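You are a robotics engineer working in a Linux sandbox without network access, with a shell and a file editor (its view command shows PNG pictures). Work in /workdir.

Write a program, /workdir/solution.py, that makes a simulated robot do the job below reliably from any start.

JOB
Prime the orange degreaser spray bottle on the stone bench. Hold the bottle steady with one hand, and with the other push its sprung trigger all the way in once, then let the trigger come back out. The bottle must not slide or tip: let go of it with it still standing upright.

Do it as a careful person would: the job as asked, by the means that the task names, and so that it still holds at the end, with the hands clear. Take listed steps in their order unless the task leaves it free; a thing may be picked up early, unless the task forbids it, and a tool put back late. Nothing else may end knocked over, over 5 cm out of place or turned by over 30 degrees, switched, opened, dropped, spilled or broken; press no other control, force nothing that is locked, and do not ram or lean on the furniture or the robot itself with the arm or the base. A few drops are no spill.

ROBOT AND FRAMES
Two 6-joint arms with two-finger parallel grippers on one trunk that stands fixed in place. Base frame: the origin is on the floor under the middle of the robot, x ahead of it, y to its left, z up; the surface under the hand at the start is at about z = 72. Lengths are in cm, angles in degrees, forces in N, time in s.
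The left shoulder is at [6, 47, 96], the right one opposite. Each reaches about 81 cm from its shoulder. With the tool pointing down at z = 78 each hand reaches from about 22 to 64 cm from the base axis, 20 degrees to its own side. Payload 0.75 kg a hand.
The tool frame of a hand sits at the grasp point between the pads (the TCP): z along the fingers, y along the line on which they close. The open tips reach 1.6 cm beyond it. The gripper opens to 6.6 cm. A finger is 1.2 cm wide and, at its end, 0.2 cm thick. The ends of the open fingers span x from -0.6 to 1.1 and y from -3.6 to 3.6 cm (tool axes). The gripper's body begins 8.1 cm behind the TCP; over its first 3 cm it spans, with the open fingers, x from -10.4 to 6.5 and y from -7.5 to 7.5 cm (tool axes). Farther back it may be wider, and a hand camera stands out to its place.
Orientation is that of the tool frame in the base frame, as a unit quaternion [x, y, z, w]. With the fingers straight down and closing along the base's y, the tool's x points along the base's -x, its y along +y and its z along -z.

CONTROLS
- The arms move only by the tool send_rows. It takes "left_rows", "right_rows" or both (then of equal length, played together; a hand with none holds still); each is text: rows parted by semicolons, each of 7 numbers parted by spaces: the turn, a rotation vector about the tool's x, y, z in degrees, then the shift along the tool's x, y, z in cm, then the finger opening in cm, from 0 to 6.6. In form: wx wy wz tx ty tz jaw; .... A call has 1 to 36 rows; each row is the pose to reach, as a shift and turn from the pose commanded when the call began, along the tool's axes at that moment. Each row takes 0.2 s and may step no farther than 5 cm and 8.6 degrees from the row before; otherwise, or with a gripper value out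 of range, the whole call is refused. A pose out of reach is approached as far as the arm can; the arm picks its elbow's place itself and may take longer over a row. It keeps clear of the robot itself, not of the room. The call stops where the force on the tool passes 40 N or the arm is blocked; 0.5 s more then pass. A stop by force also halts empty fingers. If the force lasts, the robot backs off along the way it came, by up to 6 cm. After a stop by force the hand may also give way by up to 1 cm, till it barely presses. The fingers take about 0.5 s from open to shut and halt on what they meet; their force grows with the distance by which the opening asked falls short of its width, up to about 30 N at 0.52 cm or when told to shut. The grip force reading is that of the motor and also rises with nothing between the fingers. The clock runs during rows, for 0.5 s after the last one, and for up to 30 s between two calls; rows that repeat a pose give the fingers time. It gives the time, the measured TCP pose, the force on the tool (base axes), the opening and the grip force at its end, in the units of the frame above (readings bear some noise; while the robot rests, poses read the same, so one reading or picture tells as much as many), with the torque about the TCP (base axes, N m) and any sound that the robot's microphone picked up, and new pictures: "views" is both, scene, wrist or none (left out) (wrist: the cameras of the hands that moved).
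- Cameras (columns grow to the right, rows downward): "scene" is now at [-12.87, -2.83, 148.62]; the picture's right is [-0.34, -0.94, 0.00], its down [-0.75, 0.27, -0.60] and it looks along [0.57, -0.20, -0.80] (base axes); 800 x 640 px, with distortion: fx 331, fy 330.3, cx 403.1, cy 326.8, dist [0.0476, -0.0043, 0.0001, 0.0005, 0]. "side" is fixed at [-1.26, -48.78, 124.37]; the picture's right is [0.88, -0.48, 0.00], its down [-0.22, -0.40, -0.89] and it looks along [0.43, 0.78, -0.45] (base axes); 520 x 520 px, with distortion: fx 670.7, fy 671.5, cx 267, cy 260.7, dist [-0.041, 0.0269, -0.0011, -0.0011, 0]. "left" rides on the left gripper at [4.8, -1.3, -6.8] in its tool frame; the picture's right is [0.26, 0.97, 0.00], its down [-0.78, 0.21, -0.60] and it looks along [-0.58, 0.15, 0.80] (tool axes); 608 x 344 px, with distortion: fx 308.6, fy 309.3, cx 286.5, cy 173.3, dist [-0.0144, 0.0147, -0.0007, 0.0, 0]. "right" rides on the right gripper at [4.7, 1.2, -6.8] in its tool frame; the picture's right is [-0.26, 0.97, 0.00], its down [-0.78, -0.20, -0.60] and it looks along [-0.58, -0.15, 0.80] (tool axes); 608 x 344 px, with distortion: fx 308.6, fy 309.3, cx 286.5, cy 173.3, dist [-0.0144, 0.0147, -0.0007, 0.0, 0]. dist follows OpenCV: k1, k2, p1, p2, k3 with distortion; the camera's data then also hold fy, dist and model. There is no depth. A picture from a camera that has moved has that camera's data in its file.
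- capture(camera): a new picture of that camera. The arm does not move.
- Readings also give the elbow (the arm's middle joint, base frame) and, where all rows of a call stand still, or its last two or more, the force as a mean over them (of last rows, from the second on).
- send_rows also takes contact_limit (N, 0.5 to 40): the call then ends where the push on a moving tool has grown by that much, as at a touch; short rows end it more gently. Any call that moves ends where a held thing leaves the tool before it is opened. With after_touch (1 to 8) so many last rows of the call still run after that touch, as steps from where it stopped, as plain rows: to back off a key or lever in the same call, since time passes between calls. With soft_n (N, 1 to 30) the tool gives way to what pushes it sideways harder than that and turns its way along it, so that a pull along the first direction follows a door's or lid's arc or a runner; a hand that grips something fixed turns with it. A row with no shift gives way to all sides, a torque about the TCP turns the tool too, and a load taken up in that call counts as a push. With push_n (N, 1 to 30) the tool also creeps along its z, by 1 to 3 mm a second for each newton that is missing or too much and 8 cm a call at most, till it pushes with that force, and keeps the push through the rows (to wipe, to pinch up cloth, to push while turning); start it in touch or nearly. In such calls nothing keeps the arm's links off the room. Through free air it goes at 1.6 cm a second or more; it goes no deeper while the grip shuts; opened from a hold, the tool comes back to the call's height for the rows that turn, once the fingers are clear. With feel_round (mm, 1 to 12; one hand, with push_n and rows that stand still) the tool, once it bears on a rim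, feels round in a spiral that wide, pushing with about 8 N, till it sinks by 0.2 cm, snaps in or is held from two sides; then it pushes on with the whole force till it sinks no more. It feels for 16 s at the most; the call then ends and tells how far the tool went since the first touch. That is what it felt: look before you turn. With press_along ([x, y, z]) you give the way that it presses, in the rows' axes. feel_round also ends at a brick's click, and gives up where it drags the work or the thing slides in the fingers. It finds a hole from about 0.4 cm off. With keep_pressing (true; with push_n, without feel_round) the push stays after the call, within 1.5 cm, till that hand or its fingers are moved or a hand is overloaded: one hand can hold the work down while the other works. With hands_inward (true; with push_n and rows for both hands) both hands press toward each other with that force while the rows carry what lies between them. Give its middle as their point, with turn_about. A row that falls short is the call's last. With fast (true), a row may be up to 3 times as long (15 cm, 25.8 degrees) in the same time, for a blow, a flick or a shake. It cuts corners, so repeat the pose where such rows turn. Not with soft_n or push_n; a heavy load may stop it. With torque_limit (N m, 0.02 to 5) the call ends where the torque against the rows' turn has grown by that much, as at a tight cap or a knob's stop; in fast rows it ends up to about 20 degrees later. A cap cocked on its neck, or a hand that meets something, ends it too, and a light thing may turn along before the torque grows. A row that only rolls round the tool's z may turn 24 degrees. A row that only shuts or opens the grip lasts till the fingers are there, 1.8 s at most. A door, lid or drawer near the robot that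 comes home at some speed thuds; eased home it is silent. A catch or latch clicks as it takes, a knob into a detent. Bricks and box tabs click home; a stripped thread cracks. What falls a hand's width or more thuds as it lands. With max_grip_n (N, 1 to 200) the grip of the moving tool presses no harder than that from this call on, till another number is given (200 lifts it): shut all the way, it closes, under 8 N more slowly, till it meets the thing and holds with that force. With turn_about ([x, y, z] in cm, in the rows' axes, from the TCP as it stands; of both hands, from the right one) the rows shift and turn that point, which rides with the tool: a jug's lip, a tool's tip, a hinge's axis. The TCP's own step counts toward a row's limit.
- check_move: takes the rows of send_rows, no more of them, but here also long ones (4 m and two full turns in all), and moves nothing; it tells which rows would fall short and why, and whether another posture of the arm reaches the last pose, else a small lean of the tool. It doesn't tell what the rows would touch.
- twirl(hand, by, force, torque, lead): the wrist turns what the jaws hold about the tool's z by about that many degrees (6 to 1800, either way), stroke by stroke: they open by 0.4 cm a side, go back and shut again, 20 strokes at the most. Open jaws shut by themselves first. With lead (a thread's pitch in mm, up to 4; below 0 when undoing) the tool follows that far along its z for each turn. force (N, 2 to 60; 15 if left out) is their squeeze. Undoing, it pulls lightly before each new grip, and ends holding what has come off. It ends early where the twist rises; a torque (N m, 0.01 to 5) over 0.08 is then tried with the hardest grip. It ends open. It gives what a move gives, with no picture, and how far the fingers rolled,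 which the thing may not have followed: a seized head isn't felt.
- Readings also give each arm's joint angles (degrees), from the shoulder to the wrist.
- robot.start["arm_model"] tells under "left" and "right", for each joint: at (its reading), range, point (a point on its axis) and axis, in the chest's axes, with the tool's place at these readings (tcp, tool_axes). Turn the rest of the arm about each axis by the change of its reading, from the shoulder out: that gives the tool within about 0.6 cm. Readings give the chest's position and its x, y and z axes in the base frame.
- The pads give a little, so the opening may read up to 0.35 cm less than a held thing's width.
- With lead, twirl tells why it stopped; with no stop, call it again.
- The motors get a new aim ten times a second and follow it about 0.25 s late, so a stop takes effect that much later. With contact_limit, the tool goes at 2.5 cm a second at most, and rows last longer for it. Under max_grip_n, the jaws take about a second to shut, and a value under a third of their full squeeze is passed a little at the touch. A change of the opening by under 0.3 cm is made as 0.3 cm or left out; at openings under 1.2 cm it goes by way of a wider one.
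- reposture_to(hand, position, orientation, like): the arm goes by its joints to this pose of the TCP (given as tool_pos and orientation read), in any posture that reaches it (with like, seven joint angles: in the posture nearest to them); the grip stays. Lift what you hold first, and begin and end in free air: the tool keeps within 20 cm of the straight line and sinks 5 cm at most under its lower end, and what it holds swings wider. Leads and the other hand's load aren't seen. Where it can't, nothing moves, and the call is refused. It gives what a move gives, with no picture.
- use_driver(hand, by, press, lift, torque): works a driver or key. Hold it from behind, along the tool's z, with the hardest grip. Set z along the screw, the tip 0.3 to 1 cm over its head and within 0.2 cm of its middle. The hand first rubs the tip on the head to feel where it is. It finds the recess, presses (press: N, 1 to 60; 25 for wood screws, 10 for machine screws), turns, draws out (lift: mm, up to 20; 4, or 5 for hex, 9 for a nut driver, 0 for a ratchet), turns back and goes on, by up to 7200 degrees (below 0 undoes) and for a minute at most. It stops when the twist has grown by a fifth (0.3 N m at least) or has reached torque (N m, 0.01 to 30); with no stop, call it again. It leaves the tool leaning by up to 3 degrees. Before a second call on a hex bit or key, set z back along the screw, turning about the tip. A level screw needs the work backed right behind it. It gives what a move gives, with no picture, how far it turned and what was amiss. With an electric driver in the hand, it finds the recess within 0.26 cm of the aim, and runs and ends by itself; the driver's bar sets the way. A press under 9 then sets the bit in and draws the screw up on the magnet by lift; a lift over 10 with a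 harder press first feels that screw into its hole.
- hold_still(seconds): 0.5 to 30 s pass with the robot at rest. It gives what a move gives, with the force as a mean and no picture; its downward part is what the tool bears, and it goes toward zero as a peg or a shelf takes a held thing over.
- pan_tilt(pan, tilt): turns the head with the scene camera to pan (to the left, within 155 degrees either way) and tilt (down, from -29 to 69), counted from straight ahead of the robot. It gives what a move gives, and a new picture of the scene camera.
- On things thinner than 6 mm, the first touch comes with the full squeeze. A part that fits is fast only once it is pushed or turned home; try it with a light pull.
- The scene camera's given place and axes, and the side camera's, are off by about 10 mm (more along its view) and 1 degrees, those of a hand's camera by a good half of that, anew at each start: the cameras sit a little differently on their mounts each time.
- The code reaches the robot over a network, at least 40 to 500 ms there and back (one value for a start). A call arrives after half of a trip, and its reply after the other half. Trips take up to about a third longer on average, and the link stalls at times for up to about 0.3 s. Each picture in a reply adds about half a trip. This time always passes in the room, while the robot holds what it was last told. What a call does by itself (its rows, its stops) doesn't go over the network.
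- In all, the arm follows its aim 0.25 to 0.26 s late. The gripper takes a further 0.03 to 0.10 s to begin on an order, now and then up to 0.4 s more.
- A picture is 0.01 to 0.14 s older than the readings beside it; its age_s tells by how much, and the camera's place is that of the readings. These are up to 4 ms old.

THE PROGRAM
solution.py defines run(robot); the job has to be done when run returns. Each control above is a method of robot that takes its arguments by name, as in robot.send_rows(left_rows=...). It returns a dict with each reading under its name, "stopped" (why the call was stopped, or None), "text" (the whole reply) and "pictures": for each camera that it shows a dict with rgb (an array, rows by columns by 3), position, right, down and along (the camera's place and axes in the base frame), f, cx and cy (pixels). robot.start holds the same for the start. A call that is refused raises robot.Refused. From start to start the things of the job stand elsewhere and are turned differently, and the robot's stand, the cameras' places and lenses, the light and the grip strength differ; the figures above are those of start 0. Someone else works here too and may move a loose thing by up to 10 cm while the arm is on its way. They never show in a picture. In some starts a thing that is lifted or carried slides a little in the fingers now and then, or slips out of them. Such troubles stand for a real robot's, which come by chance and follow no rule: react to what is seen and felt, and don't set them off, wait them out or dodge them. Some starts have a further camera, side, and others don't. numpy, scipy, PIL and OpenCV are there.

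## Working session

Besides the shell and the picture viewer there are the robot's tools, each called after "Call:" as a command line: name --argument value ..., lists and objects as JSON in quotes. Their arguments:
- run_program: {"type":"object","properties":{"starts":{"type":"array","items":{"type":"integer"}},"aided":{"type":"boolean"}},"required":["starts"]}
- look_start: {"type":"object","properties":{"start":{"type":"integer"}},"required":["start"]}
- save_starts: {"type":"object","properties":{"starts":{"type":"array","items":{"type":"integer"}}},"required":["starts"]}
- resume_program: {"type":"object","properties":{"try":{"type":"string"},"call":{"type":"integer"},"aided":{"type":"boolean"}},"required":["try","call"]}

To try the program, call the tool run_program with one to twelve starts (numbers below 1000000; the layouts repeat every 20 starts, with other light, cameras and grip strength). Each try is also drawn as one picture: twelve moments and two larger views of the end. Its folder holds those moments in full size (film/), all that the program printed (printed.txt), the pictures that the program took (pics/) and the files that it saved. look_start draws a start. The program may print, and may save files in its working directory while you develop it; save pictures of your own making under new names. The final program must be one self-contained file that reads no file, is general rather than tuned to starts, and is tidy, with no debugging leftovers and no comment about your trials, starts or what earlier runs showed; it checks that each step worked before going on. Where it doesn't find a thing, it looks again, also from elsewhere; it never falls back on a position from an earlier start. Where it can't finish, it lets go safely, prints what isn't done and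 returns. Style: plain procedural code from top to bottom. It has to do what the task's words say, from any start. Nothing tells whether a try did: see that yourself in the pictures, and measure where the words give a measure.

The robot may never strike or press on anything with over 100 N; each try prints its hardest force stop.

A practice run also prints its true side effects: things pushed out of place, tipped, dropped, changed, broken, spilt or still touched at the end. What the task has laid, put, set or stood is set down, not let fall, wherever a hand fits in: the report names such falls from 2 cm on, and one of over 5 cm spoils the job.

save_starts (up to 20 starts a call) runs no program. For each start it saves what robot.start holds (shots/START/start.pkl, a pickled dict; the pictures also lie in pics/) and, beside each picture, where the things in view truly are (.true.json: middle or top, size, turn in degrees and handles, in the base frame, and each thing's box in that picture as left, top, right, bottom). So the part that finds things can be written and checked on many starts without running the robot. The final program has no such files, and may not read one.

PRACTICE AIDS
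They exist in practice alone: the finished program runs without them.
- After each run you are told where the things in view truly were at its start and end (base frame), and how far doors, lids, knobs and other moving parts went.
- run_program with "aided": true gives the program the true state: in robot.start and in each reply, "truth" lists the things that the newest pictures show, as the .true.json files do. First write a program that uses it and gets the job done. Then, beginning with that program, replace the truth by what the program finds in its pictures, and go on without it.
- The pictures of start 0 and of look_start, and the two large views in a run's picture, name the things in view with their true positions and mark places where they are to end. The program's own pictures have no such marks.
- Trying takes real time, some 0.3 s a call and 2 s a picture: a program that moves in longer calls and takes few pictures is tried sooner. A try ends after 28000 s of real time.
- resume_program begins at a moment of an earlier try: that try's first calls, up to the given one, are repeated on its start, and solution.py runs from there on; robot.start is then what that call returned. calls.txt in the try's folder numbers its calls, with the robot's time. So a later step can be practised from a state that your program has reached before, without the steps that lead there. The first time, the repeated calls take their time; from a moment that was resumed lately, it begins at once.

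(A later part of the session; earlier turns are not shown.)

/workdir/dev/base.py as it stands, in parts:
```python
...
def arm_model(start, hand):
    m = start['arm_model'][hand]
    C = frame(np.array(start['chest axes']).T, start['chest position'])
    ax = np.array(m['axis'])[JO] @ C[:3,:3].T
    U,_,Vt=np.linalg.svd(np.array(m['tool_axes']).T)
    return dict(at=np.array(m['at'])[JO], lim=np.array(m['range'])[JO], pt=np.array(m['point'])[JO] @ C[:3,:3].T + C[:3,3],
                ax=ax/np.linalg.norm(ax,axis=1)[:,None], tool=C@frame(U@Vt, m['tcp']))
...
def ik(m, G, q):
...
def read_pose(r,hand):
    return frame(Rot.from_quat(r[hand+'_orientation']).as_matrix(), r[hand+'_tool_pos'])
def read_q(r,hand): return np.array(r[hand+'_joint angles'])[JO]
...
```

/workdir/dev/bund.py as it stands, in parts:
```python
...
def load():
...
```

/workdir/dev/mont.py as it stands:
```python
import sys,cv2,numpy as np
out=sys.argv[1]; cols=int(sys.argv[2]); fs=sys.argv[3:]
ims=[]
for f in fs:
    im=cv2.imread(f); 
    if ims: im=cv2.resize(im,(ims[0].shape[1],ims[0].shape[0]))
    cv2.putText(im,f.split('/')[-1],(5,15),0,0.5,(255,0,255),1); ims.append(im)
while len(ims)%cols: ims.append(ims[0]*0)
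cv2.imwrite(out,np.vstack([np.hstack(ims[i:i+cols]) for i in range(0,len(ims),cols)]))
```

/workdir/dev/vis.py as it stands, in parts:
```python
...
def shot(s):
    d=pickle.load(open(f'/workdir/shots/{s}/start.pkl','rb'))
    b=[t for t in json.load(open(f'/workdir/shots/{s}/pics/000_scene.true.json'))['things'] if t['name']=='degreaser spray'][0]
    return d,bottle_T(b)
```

View /workdir/start0/pics/000_scene.png

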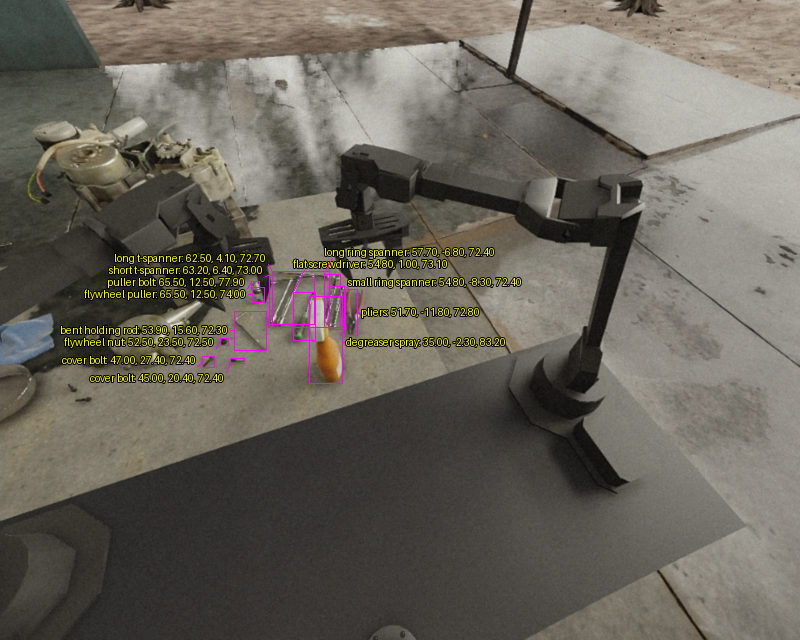

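View /workdir/start0/pics/000_side.png

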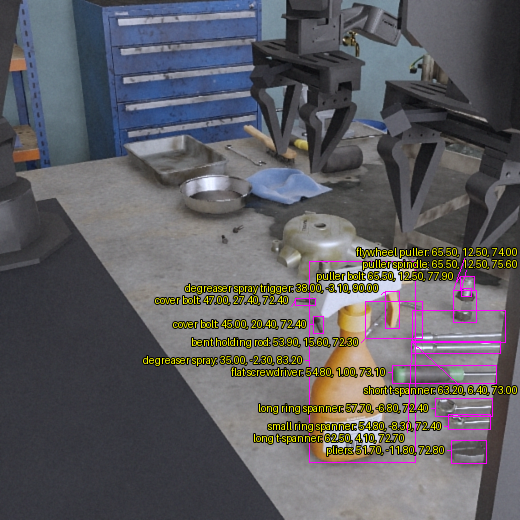

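```bash
cd /workdir/dev; cat > t7.py <<'E'
from base import *
np.set_printoptions(suppress=True,linewidth=200,precision=2)
R=[]
for s in (0,6,7,12):
    L=pickle.load(open(f'../runs/00{2 if s==6 else 3}_start{s}/log.pkl','rb'))
    for h in ('left','right'):
        m=arm_model(L[0][1],h); prev=None
        for tag,r,c in L:
            q=ik(m,read_pose(r,h),read_q(r,h)); qc=ik(m,c[h],q)
            if qc is None or 'out of reach' in r['text']: prev=None; continue
            if prev is not None and np.abs(qc-prev).max()>0.5 and np.abs(qc-q).max()<5: R.append(np.r_[s,h=='left',np.sign(qc-prev)*(np.abs(qc-prev)>3),qc-q])
            prev=qc
R=np.array(R)
for s in (0,6,7,12):
  for h in (0,1):
    r=R[(R[:,0]==s)&(R[:,1]==h)]
    print(s,h,' | '.join('%.2f %.2f'%tuple(np.median(r[r[:,2+j]==sg,8+j]) for sg in (-1,1)) for j in range(6)))
for j in range(6):
    for sg in (-1,1): print(j,sg,np.percentile(R[R[:,2+j]==sg,8+j],[10,25,50,75,90]))
E
python t7.py 2>/dev/null; python - <<'E'
import pickle
L=pickle.load(open('/workdir/runs/003_start0/log.pkl','rb'))
print(L[3][1]['text'][:1500]); print([ (t['name'],t) for t in L[3][1]['truth'] if 'degre' in t['name']])
E
```

```text
0 0 -0.12 0.33 | -1.36 0.66 | -0.55 0.52 | -0.42 0.31 | -0.50 0.35 | -0.24 0.28
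0 1 -0.05 0.09 | -0.73 0.93 | -0.84 0.24 | -0.68 0.23 | -0.35 0.61 | -0.21 0.33
6 0 0.08 nan | -1.22 0.71 | nan 0.49 | nan nan | -0.52 nan | 0.21 nan
6 1 -0.44 0.04 | -1.00 0.93 | -0.63 0.57 | -0.58 nan | -0.44 0.68 | 0.06 0.77
7 0 -0.20 0.06 | -1.23 0.90 | -0.92 0.80 | -0.51 0.48 | -0.07 0.34 | -0.15 0.11
7 1 -0.25 0.33 | -1.08 0.87 | -0.68 0.47 | -0.71 0.62 | -0.34 0.20 | -0.36 0.36
12 0 -0.14 0.25 | -0.79 0.91 | -0.70 0.23 | -0.62 0.23 | -0.40 0.43 | -0.26 0.53
12 1 -0.16 0.09 | -1.06 0.96 | -0.79 0.35 | -0.19 0.61 | -0.19 0.44 | -0.53 0.18
0 -1 [-0.33 -0.29 -0.18 -0.02  0.15]
0 1 [0.02 0.06 0.18 0.35 0.51]
1 -1 [-1.7  -1.39 -1.1  -0.78 -0.7 ]
1 1 [0.54 0.69 0.87 0.99 1.05]
2 -1 [-1.27 -0.92 -0.7  -0.55 -0.52]
2 1 [0.05 0.24 0.42 0.67 0.8 ]
3 -1 [-0.91 -0.75 -0.47 -0.19  0.  ]
3 1 [-0.12  0.26  0.39  0.62  0.79]
4 -1 [-0.62 -0.52 -0.36 -0.14  0.01]
4 1 [0.02 0.18 0.36 0.55 0.69]
5 -1 [-0.67 -0.5  -0.25  0.08  0.24]
5 1 [-0.06  0.15  0.34  0.51  0.78]
t: 7.5
left_tool_pos: [32.24, 1.61, 105.31]
left_orientation: [0.496, 0.868, -0.001, 0.004]
left_wrist_force: [-13.8, 23.8, -11.0]
left_wrist_torque: [-0.25, -0.25, 0.05]
left_gripper_width: 6.6
left_finger_force: 0.0
left_joint angles: [60.0, 41.1, 0.0, 28.2, -0.1, 110.3, 0.4]
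left_elbow: [18.09, 25.99, 114.7]
right_tool_pos: [32.09, -29.85, 103.78]
right_orientation: [0.001, 1.0, -0.007, -0.009]
right_wrist_force: [8.4, 7.1, 3.0]
right_wrist_torque: [-0.16, 0.26, -0.03]
right_gripper_width: 6.6
right_finger_force: 0.0
right_joint angles: [33.4, -7.9, 0.0, 103.2, -0.1, 85.9, 33.5]
right_elbow: [7.5, -46.0, 126.5]
left joints allow a turn about the tool's z of: [170.0, -170.0]
chest position: [0.01, -0.0, 96.02]
chest axes: [[1.0, 0.0, 0.0], [0.0, 1.0, 0.0], [0.0, 0.0, 1.0]]
head pan, tilt: [-19.8, 53.0]
[('degreaser spray', {'name': 'degreaser spray', 'centre': [35.0, -2.3, 83.2], 'size': [9.9, 5.2, 22.5], 'yaw': 165.0, 'tilt': 0, 'foot_top_z': [72.0, 94.5]}), ('degreaser spray trigger', {'name': 'degreaser spray trigger', 'centre': [38.0, -3.1, 90.0], 'handles': [[38.7, -3.3, 89.5]], 'moves': 'turns', 'axis': [0.25, 0.97, 0.0], 'pivot': [37.6, -3.0, 92.3], 'now': -0.0, 'shut_open': [0.0, 20.0]})]
```

```bash
cd /workdir; ls runs/002_start6/pics runs/002_start6/film; python dev/mont.py tmp/m.png 3 $(ls runs/002_start6/pics/*side.png | tail -6)
```

```text
runs/002_start6/film:
00_0s.png
01_11s.png
02_17s.png
03_17s.png
04_22s.png
05_23s.png
06_25s.png
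07_29s.png
08_30s.png
09_30s.png
10_32s.png
11_32s.png

runs/002_start6/pics:
000_left.json
000_left.png
000_right.json
000_right.png
000_scene.json
000_scene.png
000_side.json
000_side.png
003_left.json
003_left.png
003_scene.json
003_scene.png
004_left.json
004_left.png
005_left.json
005_left.png
006_left.json
006_left.png
007_left.json
007_left.png
008_left.json
008_left.png
010_left.json
010_left.png
012_left.json
012_left.png
012_scene.json
012_scene.png
013_left.json
013_left.png
013_scene.json
013_scene.png
014_left.json
014_left.png
014_scene.json
014_scene.png
016_right.json
016_right.png
016_scene.json
016_scene.png
017_right.json
017_right.png
017_scene.json
017_scene.png
018_right.json
018_right.png
018_scene.json
018_scene.png
```

View /workdir/runs/002_start6/film.png

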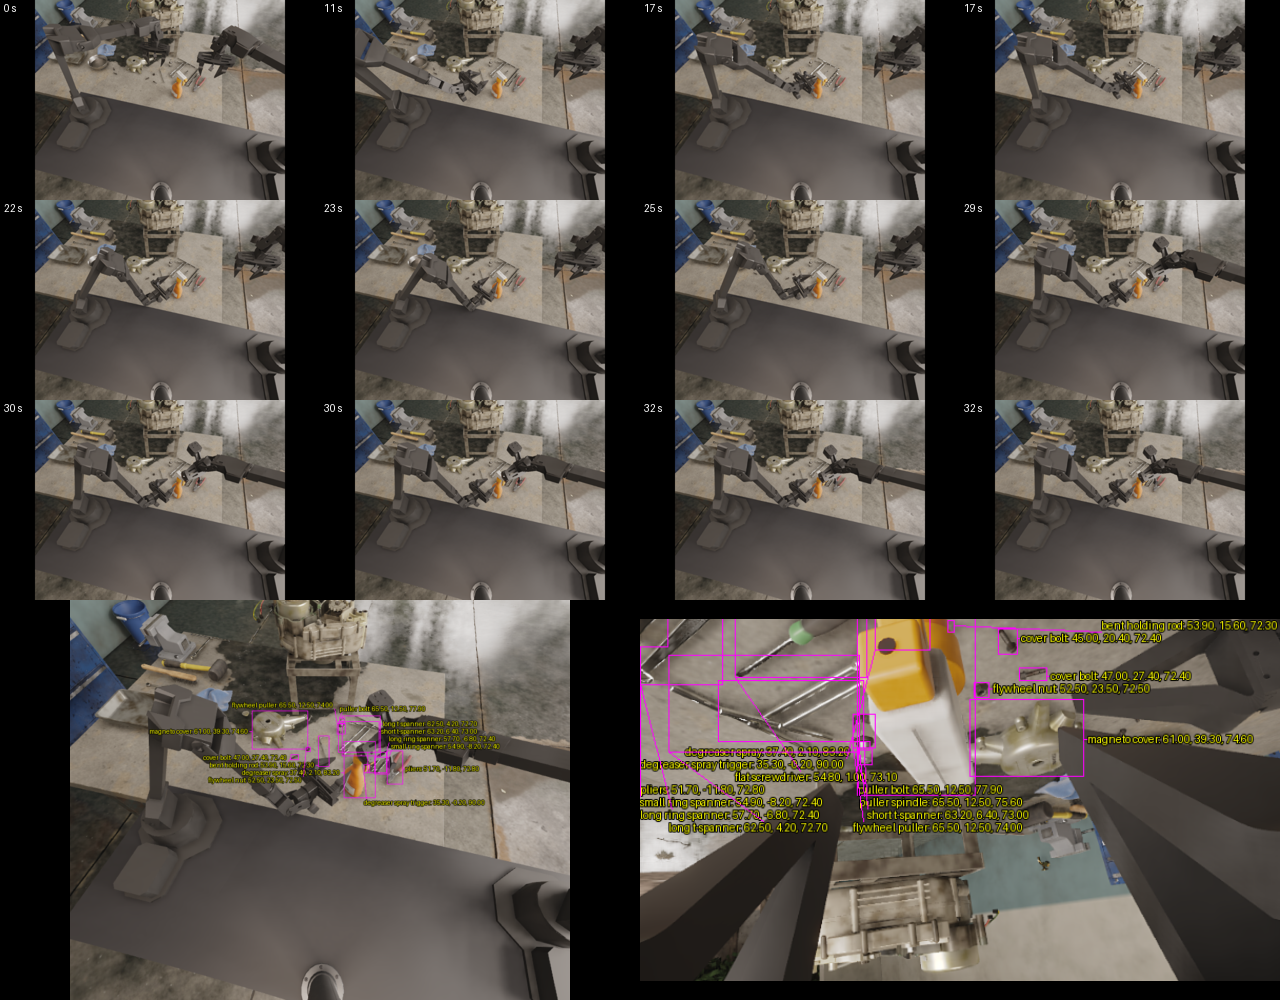

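```bash
mkdir -p /workdir/src; cd /workdir/src; cat > p0_head.py <<'E'
"""Prime a trigger spray bottle: one hand holds its head, a finger of the other pushes the trigger.

Poses are 4x4 matrices in cm. The bottle's frame stands on the bench under the neck, with x toward
the nozzle and z up. The arms are not where their motors say, so each hand keeps its own estimate
of that frame, which its camera renews after every step.
"""
import itertools

import cv2
import numpy as np
from numpy.linalg import inv, norm
from scipy.spatial import ConvexHull
from scipy.spatial.transform import Rotation

HANDS = ("left", "right")
BENCH_Z = 72.0
OPEN = 6.6


class Trouble(Exception):
    """A step did not work."""


# ---------------------------------------------------------------- geometry

def frame(rotation, position):
    pose = np.eye(4)
    pose[:3, :3], pose[:3, 3] = rotation, position
    return pose


def shift(x, y, z):
    return frame(np.eye(3), [x, y, z])


def spin(vector):
    return cv2.Rodrigues(np.asarray(vector, float))[0]


def spin_vector(rotation):
    return Rotation.from_matrix(rotation).as_rotvec()


def nearest_rotation(matrix):
    u, _, vt = np.linalg.svd(matrix)
    return u @ vt


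def carry(pose, points):
    return np.asarray(points, float) @ pose[:3, :3].T + pose[:3, 3]


def nudge(pose, step, centre):
    """The pose shifted by step[:3] and turned by step[3:6] about a centre, all in its own axes."""
    rotation = spin(step[3:6])
    return pose @ frame(rotation, centre - rotation @ centre + step[:3])


def difference(start, end, centre):
    """The step with which nudge leads from start to end."""
    change = inv(start) @ end
    return np.r_[carry(change, centre) - centre, spin_vector(change[:3, :3])]


def gap(a, b):
    """Distance in cm and angle in degrees between two poses."""
    return norm(a[:3, 3] - b[:3, 3]), np.degrees(norm(spin_vector(a[:3, :3].T @ b[:3, :3])))


E
cat > p1_model.py <<'E'
# ---------------------------------------------------------------- the bottle's shape

ORANGE, WHITE, DARK = 0, 1, 2
# Rings of body, neck and collar: height, half length, half width, squareness.
BODY = [(0, 3.55, 2.05, 2.6), (0.35, 3.92, 2.42, 2.6), (1, 4.02, 2.5, 2.6), (7, 4.03, 2.5, 2.6),
        (8.2, 3.92, 2.42, 2.55), (9.3, 3.55, 2.25, 2.5), (10.5, 2.95, 2.0, 2.4), (12, 2.18, 1.74, 2.3),
        (13.3, 1.55, 1.46, 2.1), (14.3, 1.3, 1.3, 2), (16.4, 1.3, 1.3, 2)]
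COLLAR = [(16.3, 1.6, 1.6, 2), (18.09, 1.63, 1.63, 2), (18.27, 0.9, 0.9, 2)]
STEM = [(18.2, 1.06, 1.06, 2), (19.7, 1.06, 1.06, 2)]
# Side outlines (x, z) of the flat parts.
HEAD = np.array([(-1.58, 19.12), (1.22, 19.34), (4.21, 20.26), (4.39, 20.54), (4.38, 22.21), (4.09, 22.5),
                 (-2.1, 22.17), (-2.78, 21.83), (-3.17, 21.32), (-3.93, 18.7), (-3.8, 18.31), (-3.25, 18.06)])
NOZZLE = np.array([(4.2, 20.66), (5.71, 20.66), (5.71, 22.16), (4.2, 22.16)])
TRIGGER = np.array([(2.96, 20.3), (3.91, 20.3), (4.62, 17.53), (3.91, 17.76), (3.83, 15.69), (4.29, 15.64)])
HEAD_HALF, HEAD_BEVEL, NOZZLE_HALF, TRIGGER_HALF = 1.19, 0.3, 0.78, 0.61
PIVOT = np.array([3.45, 0, 20.3])
TRIGGER_TRAVEL = 20.0
CENTRE = np.array([1.0, 0, 19.0])


def rings(table):
    t = np.arange(32) * np.pi / 16
    c, s = np.cos(t), np.sin(t)
    return np.vstack([np.column_stack([a * np.sign(c) * abs(c) ** (2 / p), b * np.sign(s) * abs(s) ** (2 / p),
                                       np.full(32, z)]) for z, a, b, p in table])


def slab(outline, half):
    return np.vstack([np.insert(outline, 1, y, axis=1) for y in (half, -half)])


def inset(outline, depth):
    edge = np.roll(outline, -1, 0) - outline
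    normal = np.column_stack([-edge[:, 1], edge[:, 0]]) / norm(edge, axis=1)[:, None]
    corner = normal + np.roll(normal, 1, 0)
    return outline + depth * corner / norm(corner, axis=1)[:, None]


def solid(points, colour):
    """A convex part: its corners, its colour and its bounding planes."""
    return points, colour, np.unique(ConvexHull(points).equations.round(4), axis=0)


def rigid_parts():
    parts = [solid(rings(table), ORANGE) for table in (BODY[:8], BODY[7:9], BODY[8:10], BODY[9:], COLLAR, STEM)]
    for corners in (list(range(9)), [0, 6, 7, 8, 9, 10, 11]):
        layers = [slab(inset(HEAD, HEAD_BEVEL * (1 - np.cos(a)))[corners], HEAD_HALF - HEAD_BEVEL * (1 - np.sin(a)))
                  for a in np.radians([10, 45, 80])]
        parts.append(solid(np.vstack(layers), WHITE))
    parts.append(solid(np.vstack([slab(NOZZLE, NOZZLE_HALF - 0.08), slab(inset(NOZZLE, 0.11), NOZZLE_HALF)]), ORANGE))
    return parts


RIGID = rigid_parts()


def trigger_pose(angle):
    return nudge(np.eye(4), np.radians([0, 0, 0, 0, angle, 0]), PIVOT)


def bottle_parts(angle=0.0):
    """The bottle with its trigger, the last two parts, pushed in by an angle."""
    return RIGID + [solid(carry(trigger_pose(angle), slab(piece, TRIGGER_HALF)), ORANGE)
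                    for piece in (TRIGGER[:4], TRIGGER[2:])]


E
cat > p2_vision.py <<'E'
# ---------------------------------------------------------------- pictures

def prepare(picture):
    """The picture without distortion, with a map of how orange each pixel is and one of the usable pixels."""
    lens = np.array([[picture["f"], 0, picture["cx"]], [0, picture.get("fy", picture["f"]), picture["cy"]], [0, 0, 1]])
    height, width = picture["rgb"].shape[:2]
    mx, my = cv2.initUndistortRectifyMap(lens, np.array(picture.get("dist", np.zeros(5)), float), None, lens,
                                         (width, height), cv2.CV_32FC1)
    rgb = cv2.remap(picture["rgb"], mx, my, cv2.INTER_CUBIC, borderMode=cv2.BORDER_REPLICATE)
    rgb = cv2.GaussianBlur(rgb.astype(np.float32), (0, 0), 0.7)
    pixels = rgb[::4, ::4].reshape(-1, 3) + 1
    pixels = pixels[pixels.sum(1) >= 0.8 * np.median(pixels.sum(1))]
    cast = np.clip(3 * np.median(pixels / pixels.sum(1, keepdims=True), axis=0), 0.85, 1.15)
    r, g, b = cv2.split(rgb / cast.astype(np.float32))
    chroma, hue = (r - b) / (np.minimum(r + b, 200) + 30), (g - b) / np.maximum(r - b, 1)
    axes = nearest_rotation(np.column_stack([picture["right"], picture["down"], picture["along"]]))
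    return dict(lens=lens, rgb=rgb, camera=frame(axes, picture["position"]),
                orange=np.clip((chroma - 0.09) / 0.16, 0, 1) * np.clip((hue - 0.1) / 0.12, 0, 1),
                usable=((mx > 1) & (mx < width - 2) & (my > 1) & (my < height - 2)).astype(np.uint8))


def project(view, points):
    return points[..., :2] / points[..., 2:] * np.diag(view["lens"])[:2] + view["lens"][:2, 2]


def sample(image, pixels):
    return cv2.remap(image, pixels[..., 0].astype(np.float32), pixels[..., 1].astype(np.float32), cv2.INTER_LINEAR)


def across(pixels, normals, reach):
    """Lines of half-pixel steps across an edge; they run one pixel beyond the reach."""
    return pixels[:, None] + np.arange(-reach - 1, reach + 1.01, 0.5)[None, :, None] * normals[:, None]


def peaks(score, reach):
    """Offset and height of each line's highest score; the height is 0 where that lies at an end."""
    top = score.argmax(1)
    k, line = np.clip(top, 1, score.shape[1] - 2), np.arange(len(top))
    a, b, c = score[line, k - 1], score[line, k], score[line, k + 1]
    return k / 2 - reach + 0.25 * (a - c) / np.minimum(a - 2 * b + c, -1e-6) * (k == top), b * (k == top)


def slopes(view, pose, points, normals, centre):
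    """How far each outline point moves along its normal in the picture as the pose is nudged."""
    seen, focal = carry(pose, points), np.diag(view["lens"])[:2]
    g = np.column_stack([normals * focal / seen[:, 2:], -(normals * focal * seen[:, :2]).sum(1) / seen[:, 2] ** 2])
    g = g @ pose[:3, :3]
    return np.hstack([g, np.cross(points - centre, g)])


def robust_step(slope, offset, weight, reach, away, spread):
    """The step that best explains the edge offsets, for a pose that is already away from its prior."""
    stiffness, step = 1 / np.square(spread), np.zeros(len(spread))
    for k in range(6):
        w = weight / (1 + ((offset - slope @ step) / max(reach * 0.6 ** (k + 1), 0.7)) ** 2) / 4
        step = np.linalg.solve(slope.T @ (slope * w[:, None]) + np.diag(stiffness),
                               slope.T @ (w * offset) - stiffness * away)
    return step


# ---------------------------------------------------------------- a hand camera's place, from its own fingers

# Outline of the open +y finger as its hand's camera sees it, in the tool frame.
FINGER = np.array([(1.35, 4.816, -1.5), (0.747, 3.507, 1.507), (0.747, 3.305, 1.507),
                   (-0.222, 3.292, 1.487), (-1.671, 3.695, -2.5)])
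TIP = np.array([0.26, 0, 1.5])


def finger_outline(view, mount):
    """Points on the edges of the open fingers, their pixels and their outward normals."""
    points, ahead = [], []
    for side, (k, count) in itertools.product((1, -1), ((0, 22), (2, 10), (3, 22))):
        a, b = FINGER[k:k + 2] * [1, side, 1]
        points.append(a + np.linspace(0.1, 0.9, count)[:, None] * (b - a))
        ahead.append(points[-1] + 0.01 * side * (b - a))
    points = np.vstack(points)
    pixels = project(view, carry(mount, points))
    along = project(view, carry(mount, np.vstack(ahead))) - pixels
    return points, pixels, np.column_stack([-along[:, 1], along[:, 0]]) / norm(along, axis=1)[:, None]


def fit_mount(views, nominal):
    """The tool's pose in its camera's frame, and the share of the fingers' edges that bear it out."""
    points, _, normals = finger_outline(views[0], nominal)
    level = cv2.GaussianBlur(np.mean([np.log(v["rgb"].mean(2) + 20) for v in views], axis=0), (0, 0), 1.5)
    sideways = np.arange(-1.5, 1.51, 0.1)
    grid = np.array(list(itertools.product(sideways, sideways, np.arange(-2.2, 2.21, 0.2))))
    pixels = np.clip(project(views[0], carry(nominal, points) + grid[:, None]), 4, np.array(level.shape[::-1]) - 5)
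    contrast = np.clip(sample(level, pixels + 3 * normals) - sample(level, pixels - 3 * normals), -0.2, 0.5)
    mount, centre = shift(*grid[contrast.mean(1).argmax()]) @ nominal, inv(nominal)[:3, 3]
    for reach in (10, 8, 6, 4, 3, 2, 2):
        points, pixels, normals = finger_outline(views[0], mount)
        lines = across(pixels, normals, reach)
        offset, weight = [], []
        for view in views:
            grey = sample(view["rgb"], lines).mean(2)
            at, rise = peaks(grey[:, 4:] - grey[:, :-4], reach)
            offset.append(at)
            weight.append(np.minimum(rise / 30, 1) * (rise > 8) * sample(view["usable"], lines).all(1))
        slope = np.tile(slopes(views[0], mount, points, normals, centre), (len(views), 1))
        mount = nudge(mount, robust_step(slope, np.hstack(offset), np.hstack(weight), reach,
                                         difference(nominal, mount, centre), [0.7] * 3 + [0.012] * 3), centre)
    return mount, ((np.array(weight) > 0) & (np.abs(offset) < 1)).any(0).mean()


def hide_fingers(view, mount, jaw):
    hidden = np.zeros_like(view["usable"])
    for side in (1, -1):
        corners = project(view, carry(mount, (FINGER - [0, (OPEN - jaw) / 2, 0]) * [1, side, 1]))
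        corners[[0, 4]] += 7 * (corners[[0, 4]] - corners[[1, 3]])
        cv2.fillConvexPoly(hidden, np.round(corners).astype(np.int32), 1)
    view["usable"] *= 1 - cv2.dilate(hidden, np.ones((7, 7), np.uint8))


# ---------------------------------------------------------------- the bottle in a picture

def outline(view, parts, pose, spacing):
    """Visible points of the parts' outlines: place, pixel, outward normal, part, and +1, -1 or 0
    for orange inside, orange outside or none."""
    rows = []
    for k, (corners, colour, _) in enumerate(parts):
        seen = carry(pose, corners)
        if colour == DARK or seen[:, 2].min() < 1:
            continue
        pixels = project(view, seen)
        a = cv2.convexHull(pixels.astype(np.float32), returnPoints=False).ravel()
        b = np.roll(a, -1)
        edge = pixels[b] - pixels[a]
        length = norm(edge, axis=1) + 1e-9
        run = np.arange(spacing / 2, length.sum(), spacing)
        j = np.searchsorted(np.cumsum(length), run)
        f = 1 - (np.cumsum(length)[j] - run) / length[j]
        f = (f / (f + (1 - f) * seen[b[j], 2] / seen[a[j], 2]))[:, None]
        rows.append(np.column_stack([corners[a[j]] * (1 - f) + corners[b[j]] * f, edge[j, 1] / length[j],
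                                     -edge[j, 0] / length[j], np.full(len(j), k), np.full(len(j), colour)]))
    rows = np.vstack(rows + [np.zeros((0, 7))])
    pixels = project(view, carry(pose, rows[:, :3]))
    spot = np.clip(pixels, 0, np.array(view["usable"].shape[::-1]) - 1).astype(int)
    inside = view["usable"][spot[:, 1], spot[:, 0]] * (abs(spot - pixels).max(1) < 1) > 0
    rows, pixels = rows[inside], pixels[inside]
    # A ray that just misses the part tells whether the point is hidden, and what lies behind it.
    seen, eye = carry(pose, rows[:, :3]), inv(pose)[:3, 3]
    rays = (seen + np.insert(rows[:, 3:5], 2, 0, axis=1) * 0.7 * seen[:, 2:] / view["lens"][0, 0]) @ pose[:3, :3]
    nearest, behind = np.full(len(rows), np.inf), np.full(len(rows), -1)
    for k, (_, colour, planes) in enumerate(parts):
        rate = rays @ planes[:, :3].T
        depth = -(planes[:, :3] @ eye + planes[:, 3]) / np.where(abs(rate) < 1e-9, 1e-9, rate)
        enter, leave = np.where(rate < 0, depth, -np.inf).max(1), np.where(rate >= 0, depth, np.inf).min(1)
        hit = (enter < leave) & (leave > 0) & (enter < nearest) & (rows[:, 5] != k)
        nearest[hit], behind[hit] = enter[hit], colour
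    keep = (nearest > 0.995) & (behind != rows[:, 6])
    sign = np.where(rows[:, 6] == ORANGE, 1, np.where(behind == ORANGE, -1, 0))
    return rows[keep, :3], pixels[keep], rows[keep, 3:5], rows[keep, 5], sign[keep]


def find_edges(view, pixels, normals, sign, reach):
    """Offset of the best edge along each normal, and its weight, which is 0 where there is none."""
    lines, along = across(pixels, normals, reach), normals[:, None, ::-1] * [-1, 1]
    rgb = sum(sample(view["rgb"], lines + k * along) for k in (-1.2, 0, 1.2)) / 3
    orange, usable = sample(view["orange"], lines), sample(view["usable"], lines)
    strength = np.sqrt(norm(rgb[:, 3:-1] - rgb[:, 1:-3], axis=2) / 12)
    drop = np.sqrt(np.clip((orange[:, :-4] - orange[:, 4:]) * sign[:, None], 0, 1))
    plain = 0.8 * (1 - np.maximum(orange[:, :-4], orange[:, 4:]))
    score = strength * np.where(sign[:, None] != 0, drop, plain) * usable[:, :-4] * usable[:, 4:]
    offset, height = peaks(score * np.exp(-0.5 * np.linspace(-1.1, 1.1, score.shape[1]) ** 2), reach)
    return offset, np.minimum(height, 1.2) * (height > 0.4)


def fit_outline(view, parts, pose, prior, spread, reaches, spacing=4.0):
    """The bottle's pose in the camera's frame, drawn onto the edges, and the share of its outline that is found."""
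    for reach in reaches:
        points, pixels, normals, _, sign = outline(view, parts, pose, spacing)
        if len(points) < 25:
            return pose, 0.0
        offset, weight = find_edges(view, pixels, normals, sign, reach)
        slope = slopes(view, pose, points, normals, CENTRE)
        step = robust_step(slope, offset, weight, reach, difference(prior, pose, CENTRE), spread)
        pose = nudge(pose, step, CENTRE)
    return pose, np.mean((weight > 0) * np.exp(-0.5 * (offset - slope @ step) ** 2))


def match_orange(view, parts, pose, radius, scales):
    """The pose, swung about the camera and moved nearer or farther, whose orange parts cover the most orange."""
    pad = radius // 2
    cover = cv2.resize((view["orange"] - 0.35) * view["usable"], None, fx=0.5, fy=0.5, interpolation=cv2.INTER_AREA)
    cover = cv2.copyMakeBorder(cover, *[2 * pad] * 4, cv2.BORDER_CONSTANT, value=0)
    best, found = 0, pose
    for scale in scales:
        moved = shift(*carry(pose, CENTRE) * (scale - 1)) @ pose
        mask = np.zeros(np.array(cover.shape) - 2 * pad, np.uint8)
        for corners, colour, _ in sorted(parts, key=lambda part: -carry(moved, part[0])[:, 2].mean()):
            seen = carry(moved, corners)
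            if seen[:, 2].min() > 1:
                hull = cv2.convexHull(np.round(8 * (project(view, seen) / 2 + pad)).astype(np.int32))
                cv2.fillConvexPoly(mask, hull, int(colour == ORANGE), shift=3)
        _, top, _, at = cv2.minMaxLoc(cv2.matchTemplate(cover, mask.astype(np.float32), cv2.TM_CCORR))
        if top > best and mask.any():
            middle = np.argwhere(mask).mean(0)[::-1] - pad
            a, b = [inv(view["lens"]) @ np.r_[2 * p, 1] for p in (middle, middle + at - pad)]
            best, found = top, frame(spin(np.cross(a / norm(a), b / norm(b))), [0, 0, 0]) @ moved
    return found


def standing(x, y, yaw):
    return frame(spin([0, 0, np.radians(yaw)]), [x, y, BENCH_Z])


def search_scene(view):
    """The standing bottle's pose in the base frame from a head picture, and the share of its outline that is found."""
    parts, best = bottle_parts(), (None, 0.0)
    _, _, stats, middles = cv2.connectedComponentsWithStats(
        cv2.morphologyEx((view["orange"] > 0.6).astype(np.uint8), cv2.MORPH_CLOSE, np.ones((3, 3), np.uint8)))
    eye, blobs = view["camera"][:3, 3], []
    for area, middle in zip(stats[1:, cv2.CC_STAT_AREA], middles[1:]):
        ray = view["camera"][:3, :3] @ inv(view["lens"]) @ np.r_[middle, 1]
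        x, y, _ = eye + ray * (BENCH_Z + 7 - eye[2]) / min(ray[2], -1e-3)
        if area > 80 and 15 < x < 70 and abs(y) < 45:
            blobs.append((area, x, y))
    for (_, x, y), yaw in itertools.product(sorted(blobs)[-2:], range(0, 360, 20)):
        pose = inv(view["camera"]) @ standing(x, y, yaw)
        pose = match_orange(view, parts, pose, 20, [1])
        pose, share = fit_outline(view, parts, pose, pose, [2, 2, 1, 0.015, 0.015, 0.2], (5, 4, 3, 2, 2, 2), 2.0)
        if share > best[1]:
            x, y, _ = carry(view["camera"] @ pose, [0, 0, 15])
            front = view["camera"][:3, :3] @ pose[:3, 0]
            best = standing(x, y, np.degrees(np.arctan2(front[1], front[0]))), share
    return best


E
cd /workdir/dev; cat > lib.py <<'E'
import glob,pickle,json,sys,time
src=''.join(open(f).read() for f in sorted(glob.glob('/workdir/src/p*.py')))
exec(compile(src,'sol','exec'))
np.set_printoptions(suppress=True,linewidth=200,precision=2)
def true_pose(b):
    f=np.radians(b['yaw']+180)
    return standing(b['centre'][0]-0.83*np.cos(f),b['centre'][1]-0.83*np.sin(f),b['yaw']+180)
def shot(s):
    d=pickle.load(open(f'/workdir/shots/{s}/start.pkl','rb'))
    b=[t for t in json.load(open(f'/workdir/shots/{s}/pics/000_scene.true.json'))['things'] if t['name']=='degreaser spray'][0]
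    return d,true_pose(b)
def draw(v,parts,T,k=3,crop=True,text=''):
    P,x,n,_,sg=outline(v,parts,T,3.0)
    im=cv2.resize(np.clip(v['rgb'],0,255).astype(np.uint8)[...,::-1],None,fx=k,fy=k,interpolation=cv2.INTER_CUBIC)
    if len(x):
        off,wt=find_edges(v,x,n,sg,2)
        for p,f,w in zip(x,off,wt): cv2.circle(im,tuple(((p+.5)*k).astype(int)),1,(0,255,0) if w>0 and abs(f)<1 else (255,0,255),-1)
        if crop:
            a=np.maximum((x.min(0)-10)*k,0).astype(int); b=((x.max(0)+10)*k).astype(int); im=im[a[1]:b[1],a[0]:b[0]].copy()
    return im
def tile(ims,cols,w,h,names=None):
    out=[]
    for i,im in enumerate(ims):
        s=min(w/im.shape[1],h/im.shape[0]); t=np.zeros((h,w,3),np.uint8); r=cv2.resize(im,None,fx=s,fy=s,interpolation=cv2.INTER_AREA)[:h,:w]; t[:r.shape[0],:r.shape[1]]=r
        if names: cv2.putText(t,names[i],(3,14),0,.45,(0,0,0),3); cv2.putText(t,names[i],(3,14),0,.45,(0,255,255),1)
        out.append(t)
    while len(out)%cols: out.append(out[0]*0)
    return np.vstack([np.hstack(out[i:i+cols]) for i in range(0,len(out),cols)])
E
cat > t8.py <<'E'
from lib import *
ims=[];nm=[]
old=pickle.load(open('../tmp/mounts.pkl','rb'))
for s in range(20):
    d,B=shot(s); v=prepare(d['pictures']['scene']); t=time.time(); P,q=search_scene(v); t=time.time()-t
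    e=difference(B,P,np.zeros(3)) if P is not None else np.zeros(6)
    o=[]
    for h in HANDS:
        w=prepare(d['pictures'][h]); tool=frame(Rotation.from_quat(d[h+'_orientation']).as_matrix(),d[h+'_tool_pos'])
        M,sh=fit_mount([w],inv(w['camera'])@tool); o+=[sh,gap(M,old[s,h])[0],gap(M,old[s,h])[1]]
    print(s,'q %.2f'%q,(P[:2,3]-B[:2,3]),'yaw %.1f'%np.degrees(e[5]),'t %.1f'%t,np.array(o))
    T=inv(v['camera'])@P; T=match_orange(v,bottle_parts(),T,20,[1]); T,_=fit_outline(v,bottle_parts(),T,T,[2,2,1,.015,.015,.02],(4,3,2,2),2.)
    ims.append(draw(v,bottle_parts(),T,4)); nm.append('%d %.2f'%(s,q))
cv2.imwrite('../tmp/z.png',tile(ims,10,180,400,nm))
E
python t8.py
```

```text
0 q 0.82 [-0.26  1.69] yaw 0.7 t 0.7 [0.81 0.01 0.07 0.95 0.   0.1 ]
1 q 0.83 [-0.39  0.62] yaw -0.1 t 0.9 [0.91 0.   0.13 0.99 0.   0.02]
2 q 0.92 [-1.86  1.14] yaw 0.4 t 0.5 [0.81 0.02 0.1  0.99 0.02 0.02]
3 q 0.89 [1.17 1.29] yaw -0.5 t 0.5 [0.94 0.02 0.06 0.98 0.02 0.01]
4 q 0.94 [-0.16  0.73] yaw 0.1 t 1.1 [0.96 0.   0.05 0.95 0.   0.03]
5 q 0.90 [-0.47  0.18] yaw -1.3 t 0.5 [0.91 0.01 0.08 0.98 0.02 0.07]
6 q 0.88 [-1.76 -0.59] yaw -0.5 t 0.5 [0.96 0.   0.06 0.94 0.   0.08]
7 q 0.81 [0.57 2.58] yaw -0.3 t 0.5 [0.89 0.02 0.1  0.94 0.01 0.03]
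8 q 0.89 [ 0.22 -1.4 ] yaw -2.7 t 0.5 [1.   0.02 0.01 0.99 0.02 0.06]
9 q 0.90 [ 1.06 -1.34] yaw 0.6 t 0.5 [0.85 0.   0.05 0.98 0.   0.02]
10 q 0.86 [-0.65  0.77] yaw 0.7 t 0.7 [0.96 0.   0.02 0.93 0.   0.13]
11 q 0.95 [-0.73  0.66] yaw -0.4 t 0.7 [0.94 0.02 0.02 0.99 0.02 0.05]
12 q 0.94 [-0.7   0.74] yaw 0.4 t 1.0 [0.97 0.   0.41 1.   0.   0.16]
13 q 0.91 [2.21 0.01] yaw -0.9 t 1.0 [0.92 0.02 0.07 0.88 0.01 0.05]
14 q 0.91 [-2.64  2.59] yaw 0.3 t 0.7 [0.91 0.01 0.11 0.97 0.01 0.09]
15 q 0.89 [1.65 2.76] yaw -1.0 t 0.7 [0.98 0.   0.08 1.   0.   0.1 ]
16 q 0.88 [ 1.1  -0.83] yaw 0.9 t 1.3 [0.99 0.01 0.06 0.99 0.99 1.21]
17 q 0.82 [ 0.24 -1.25] yaw 1.3 t 0.7 [0.91 0.   0.06 0.99 0.   0.04]
18 q 0.90 [-2.06  0.23] yaw -0.1 t 0.8 [1.   0.   0.09 0.89 0.81 1.18]
19 q 0.92 [-1.32  0.34] yaw 0.3 t 0.7 [0.77 0.01 0.08 0.99 0.   0.12]
```

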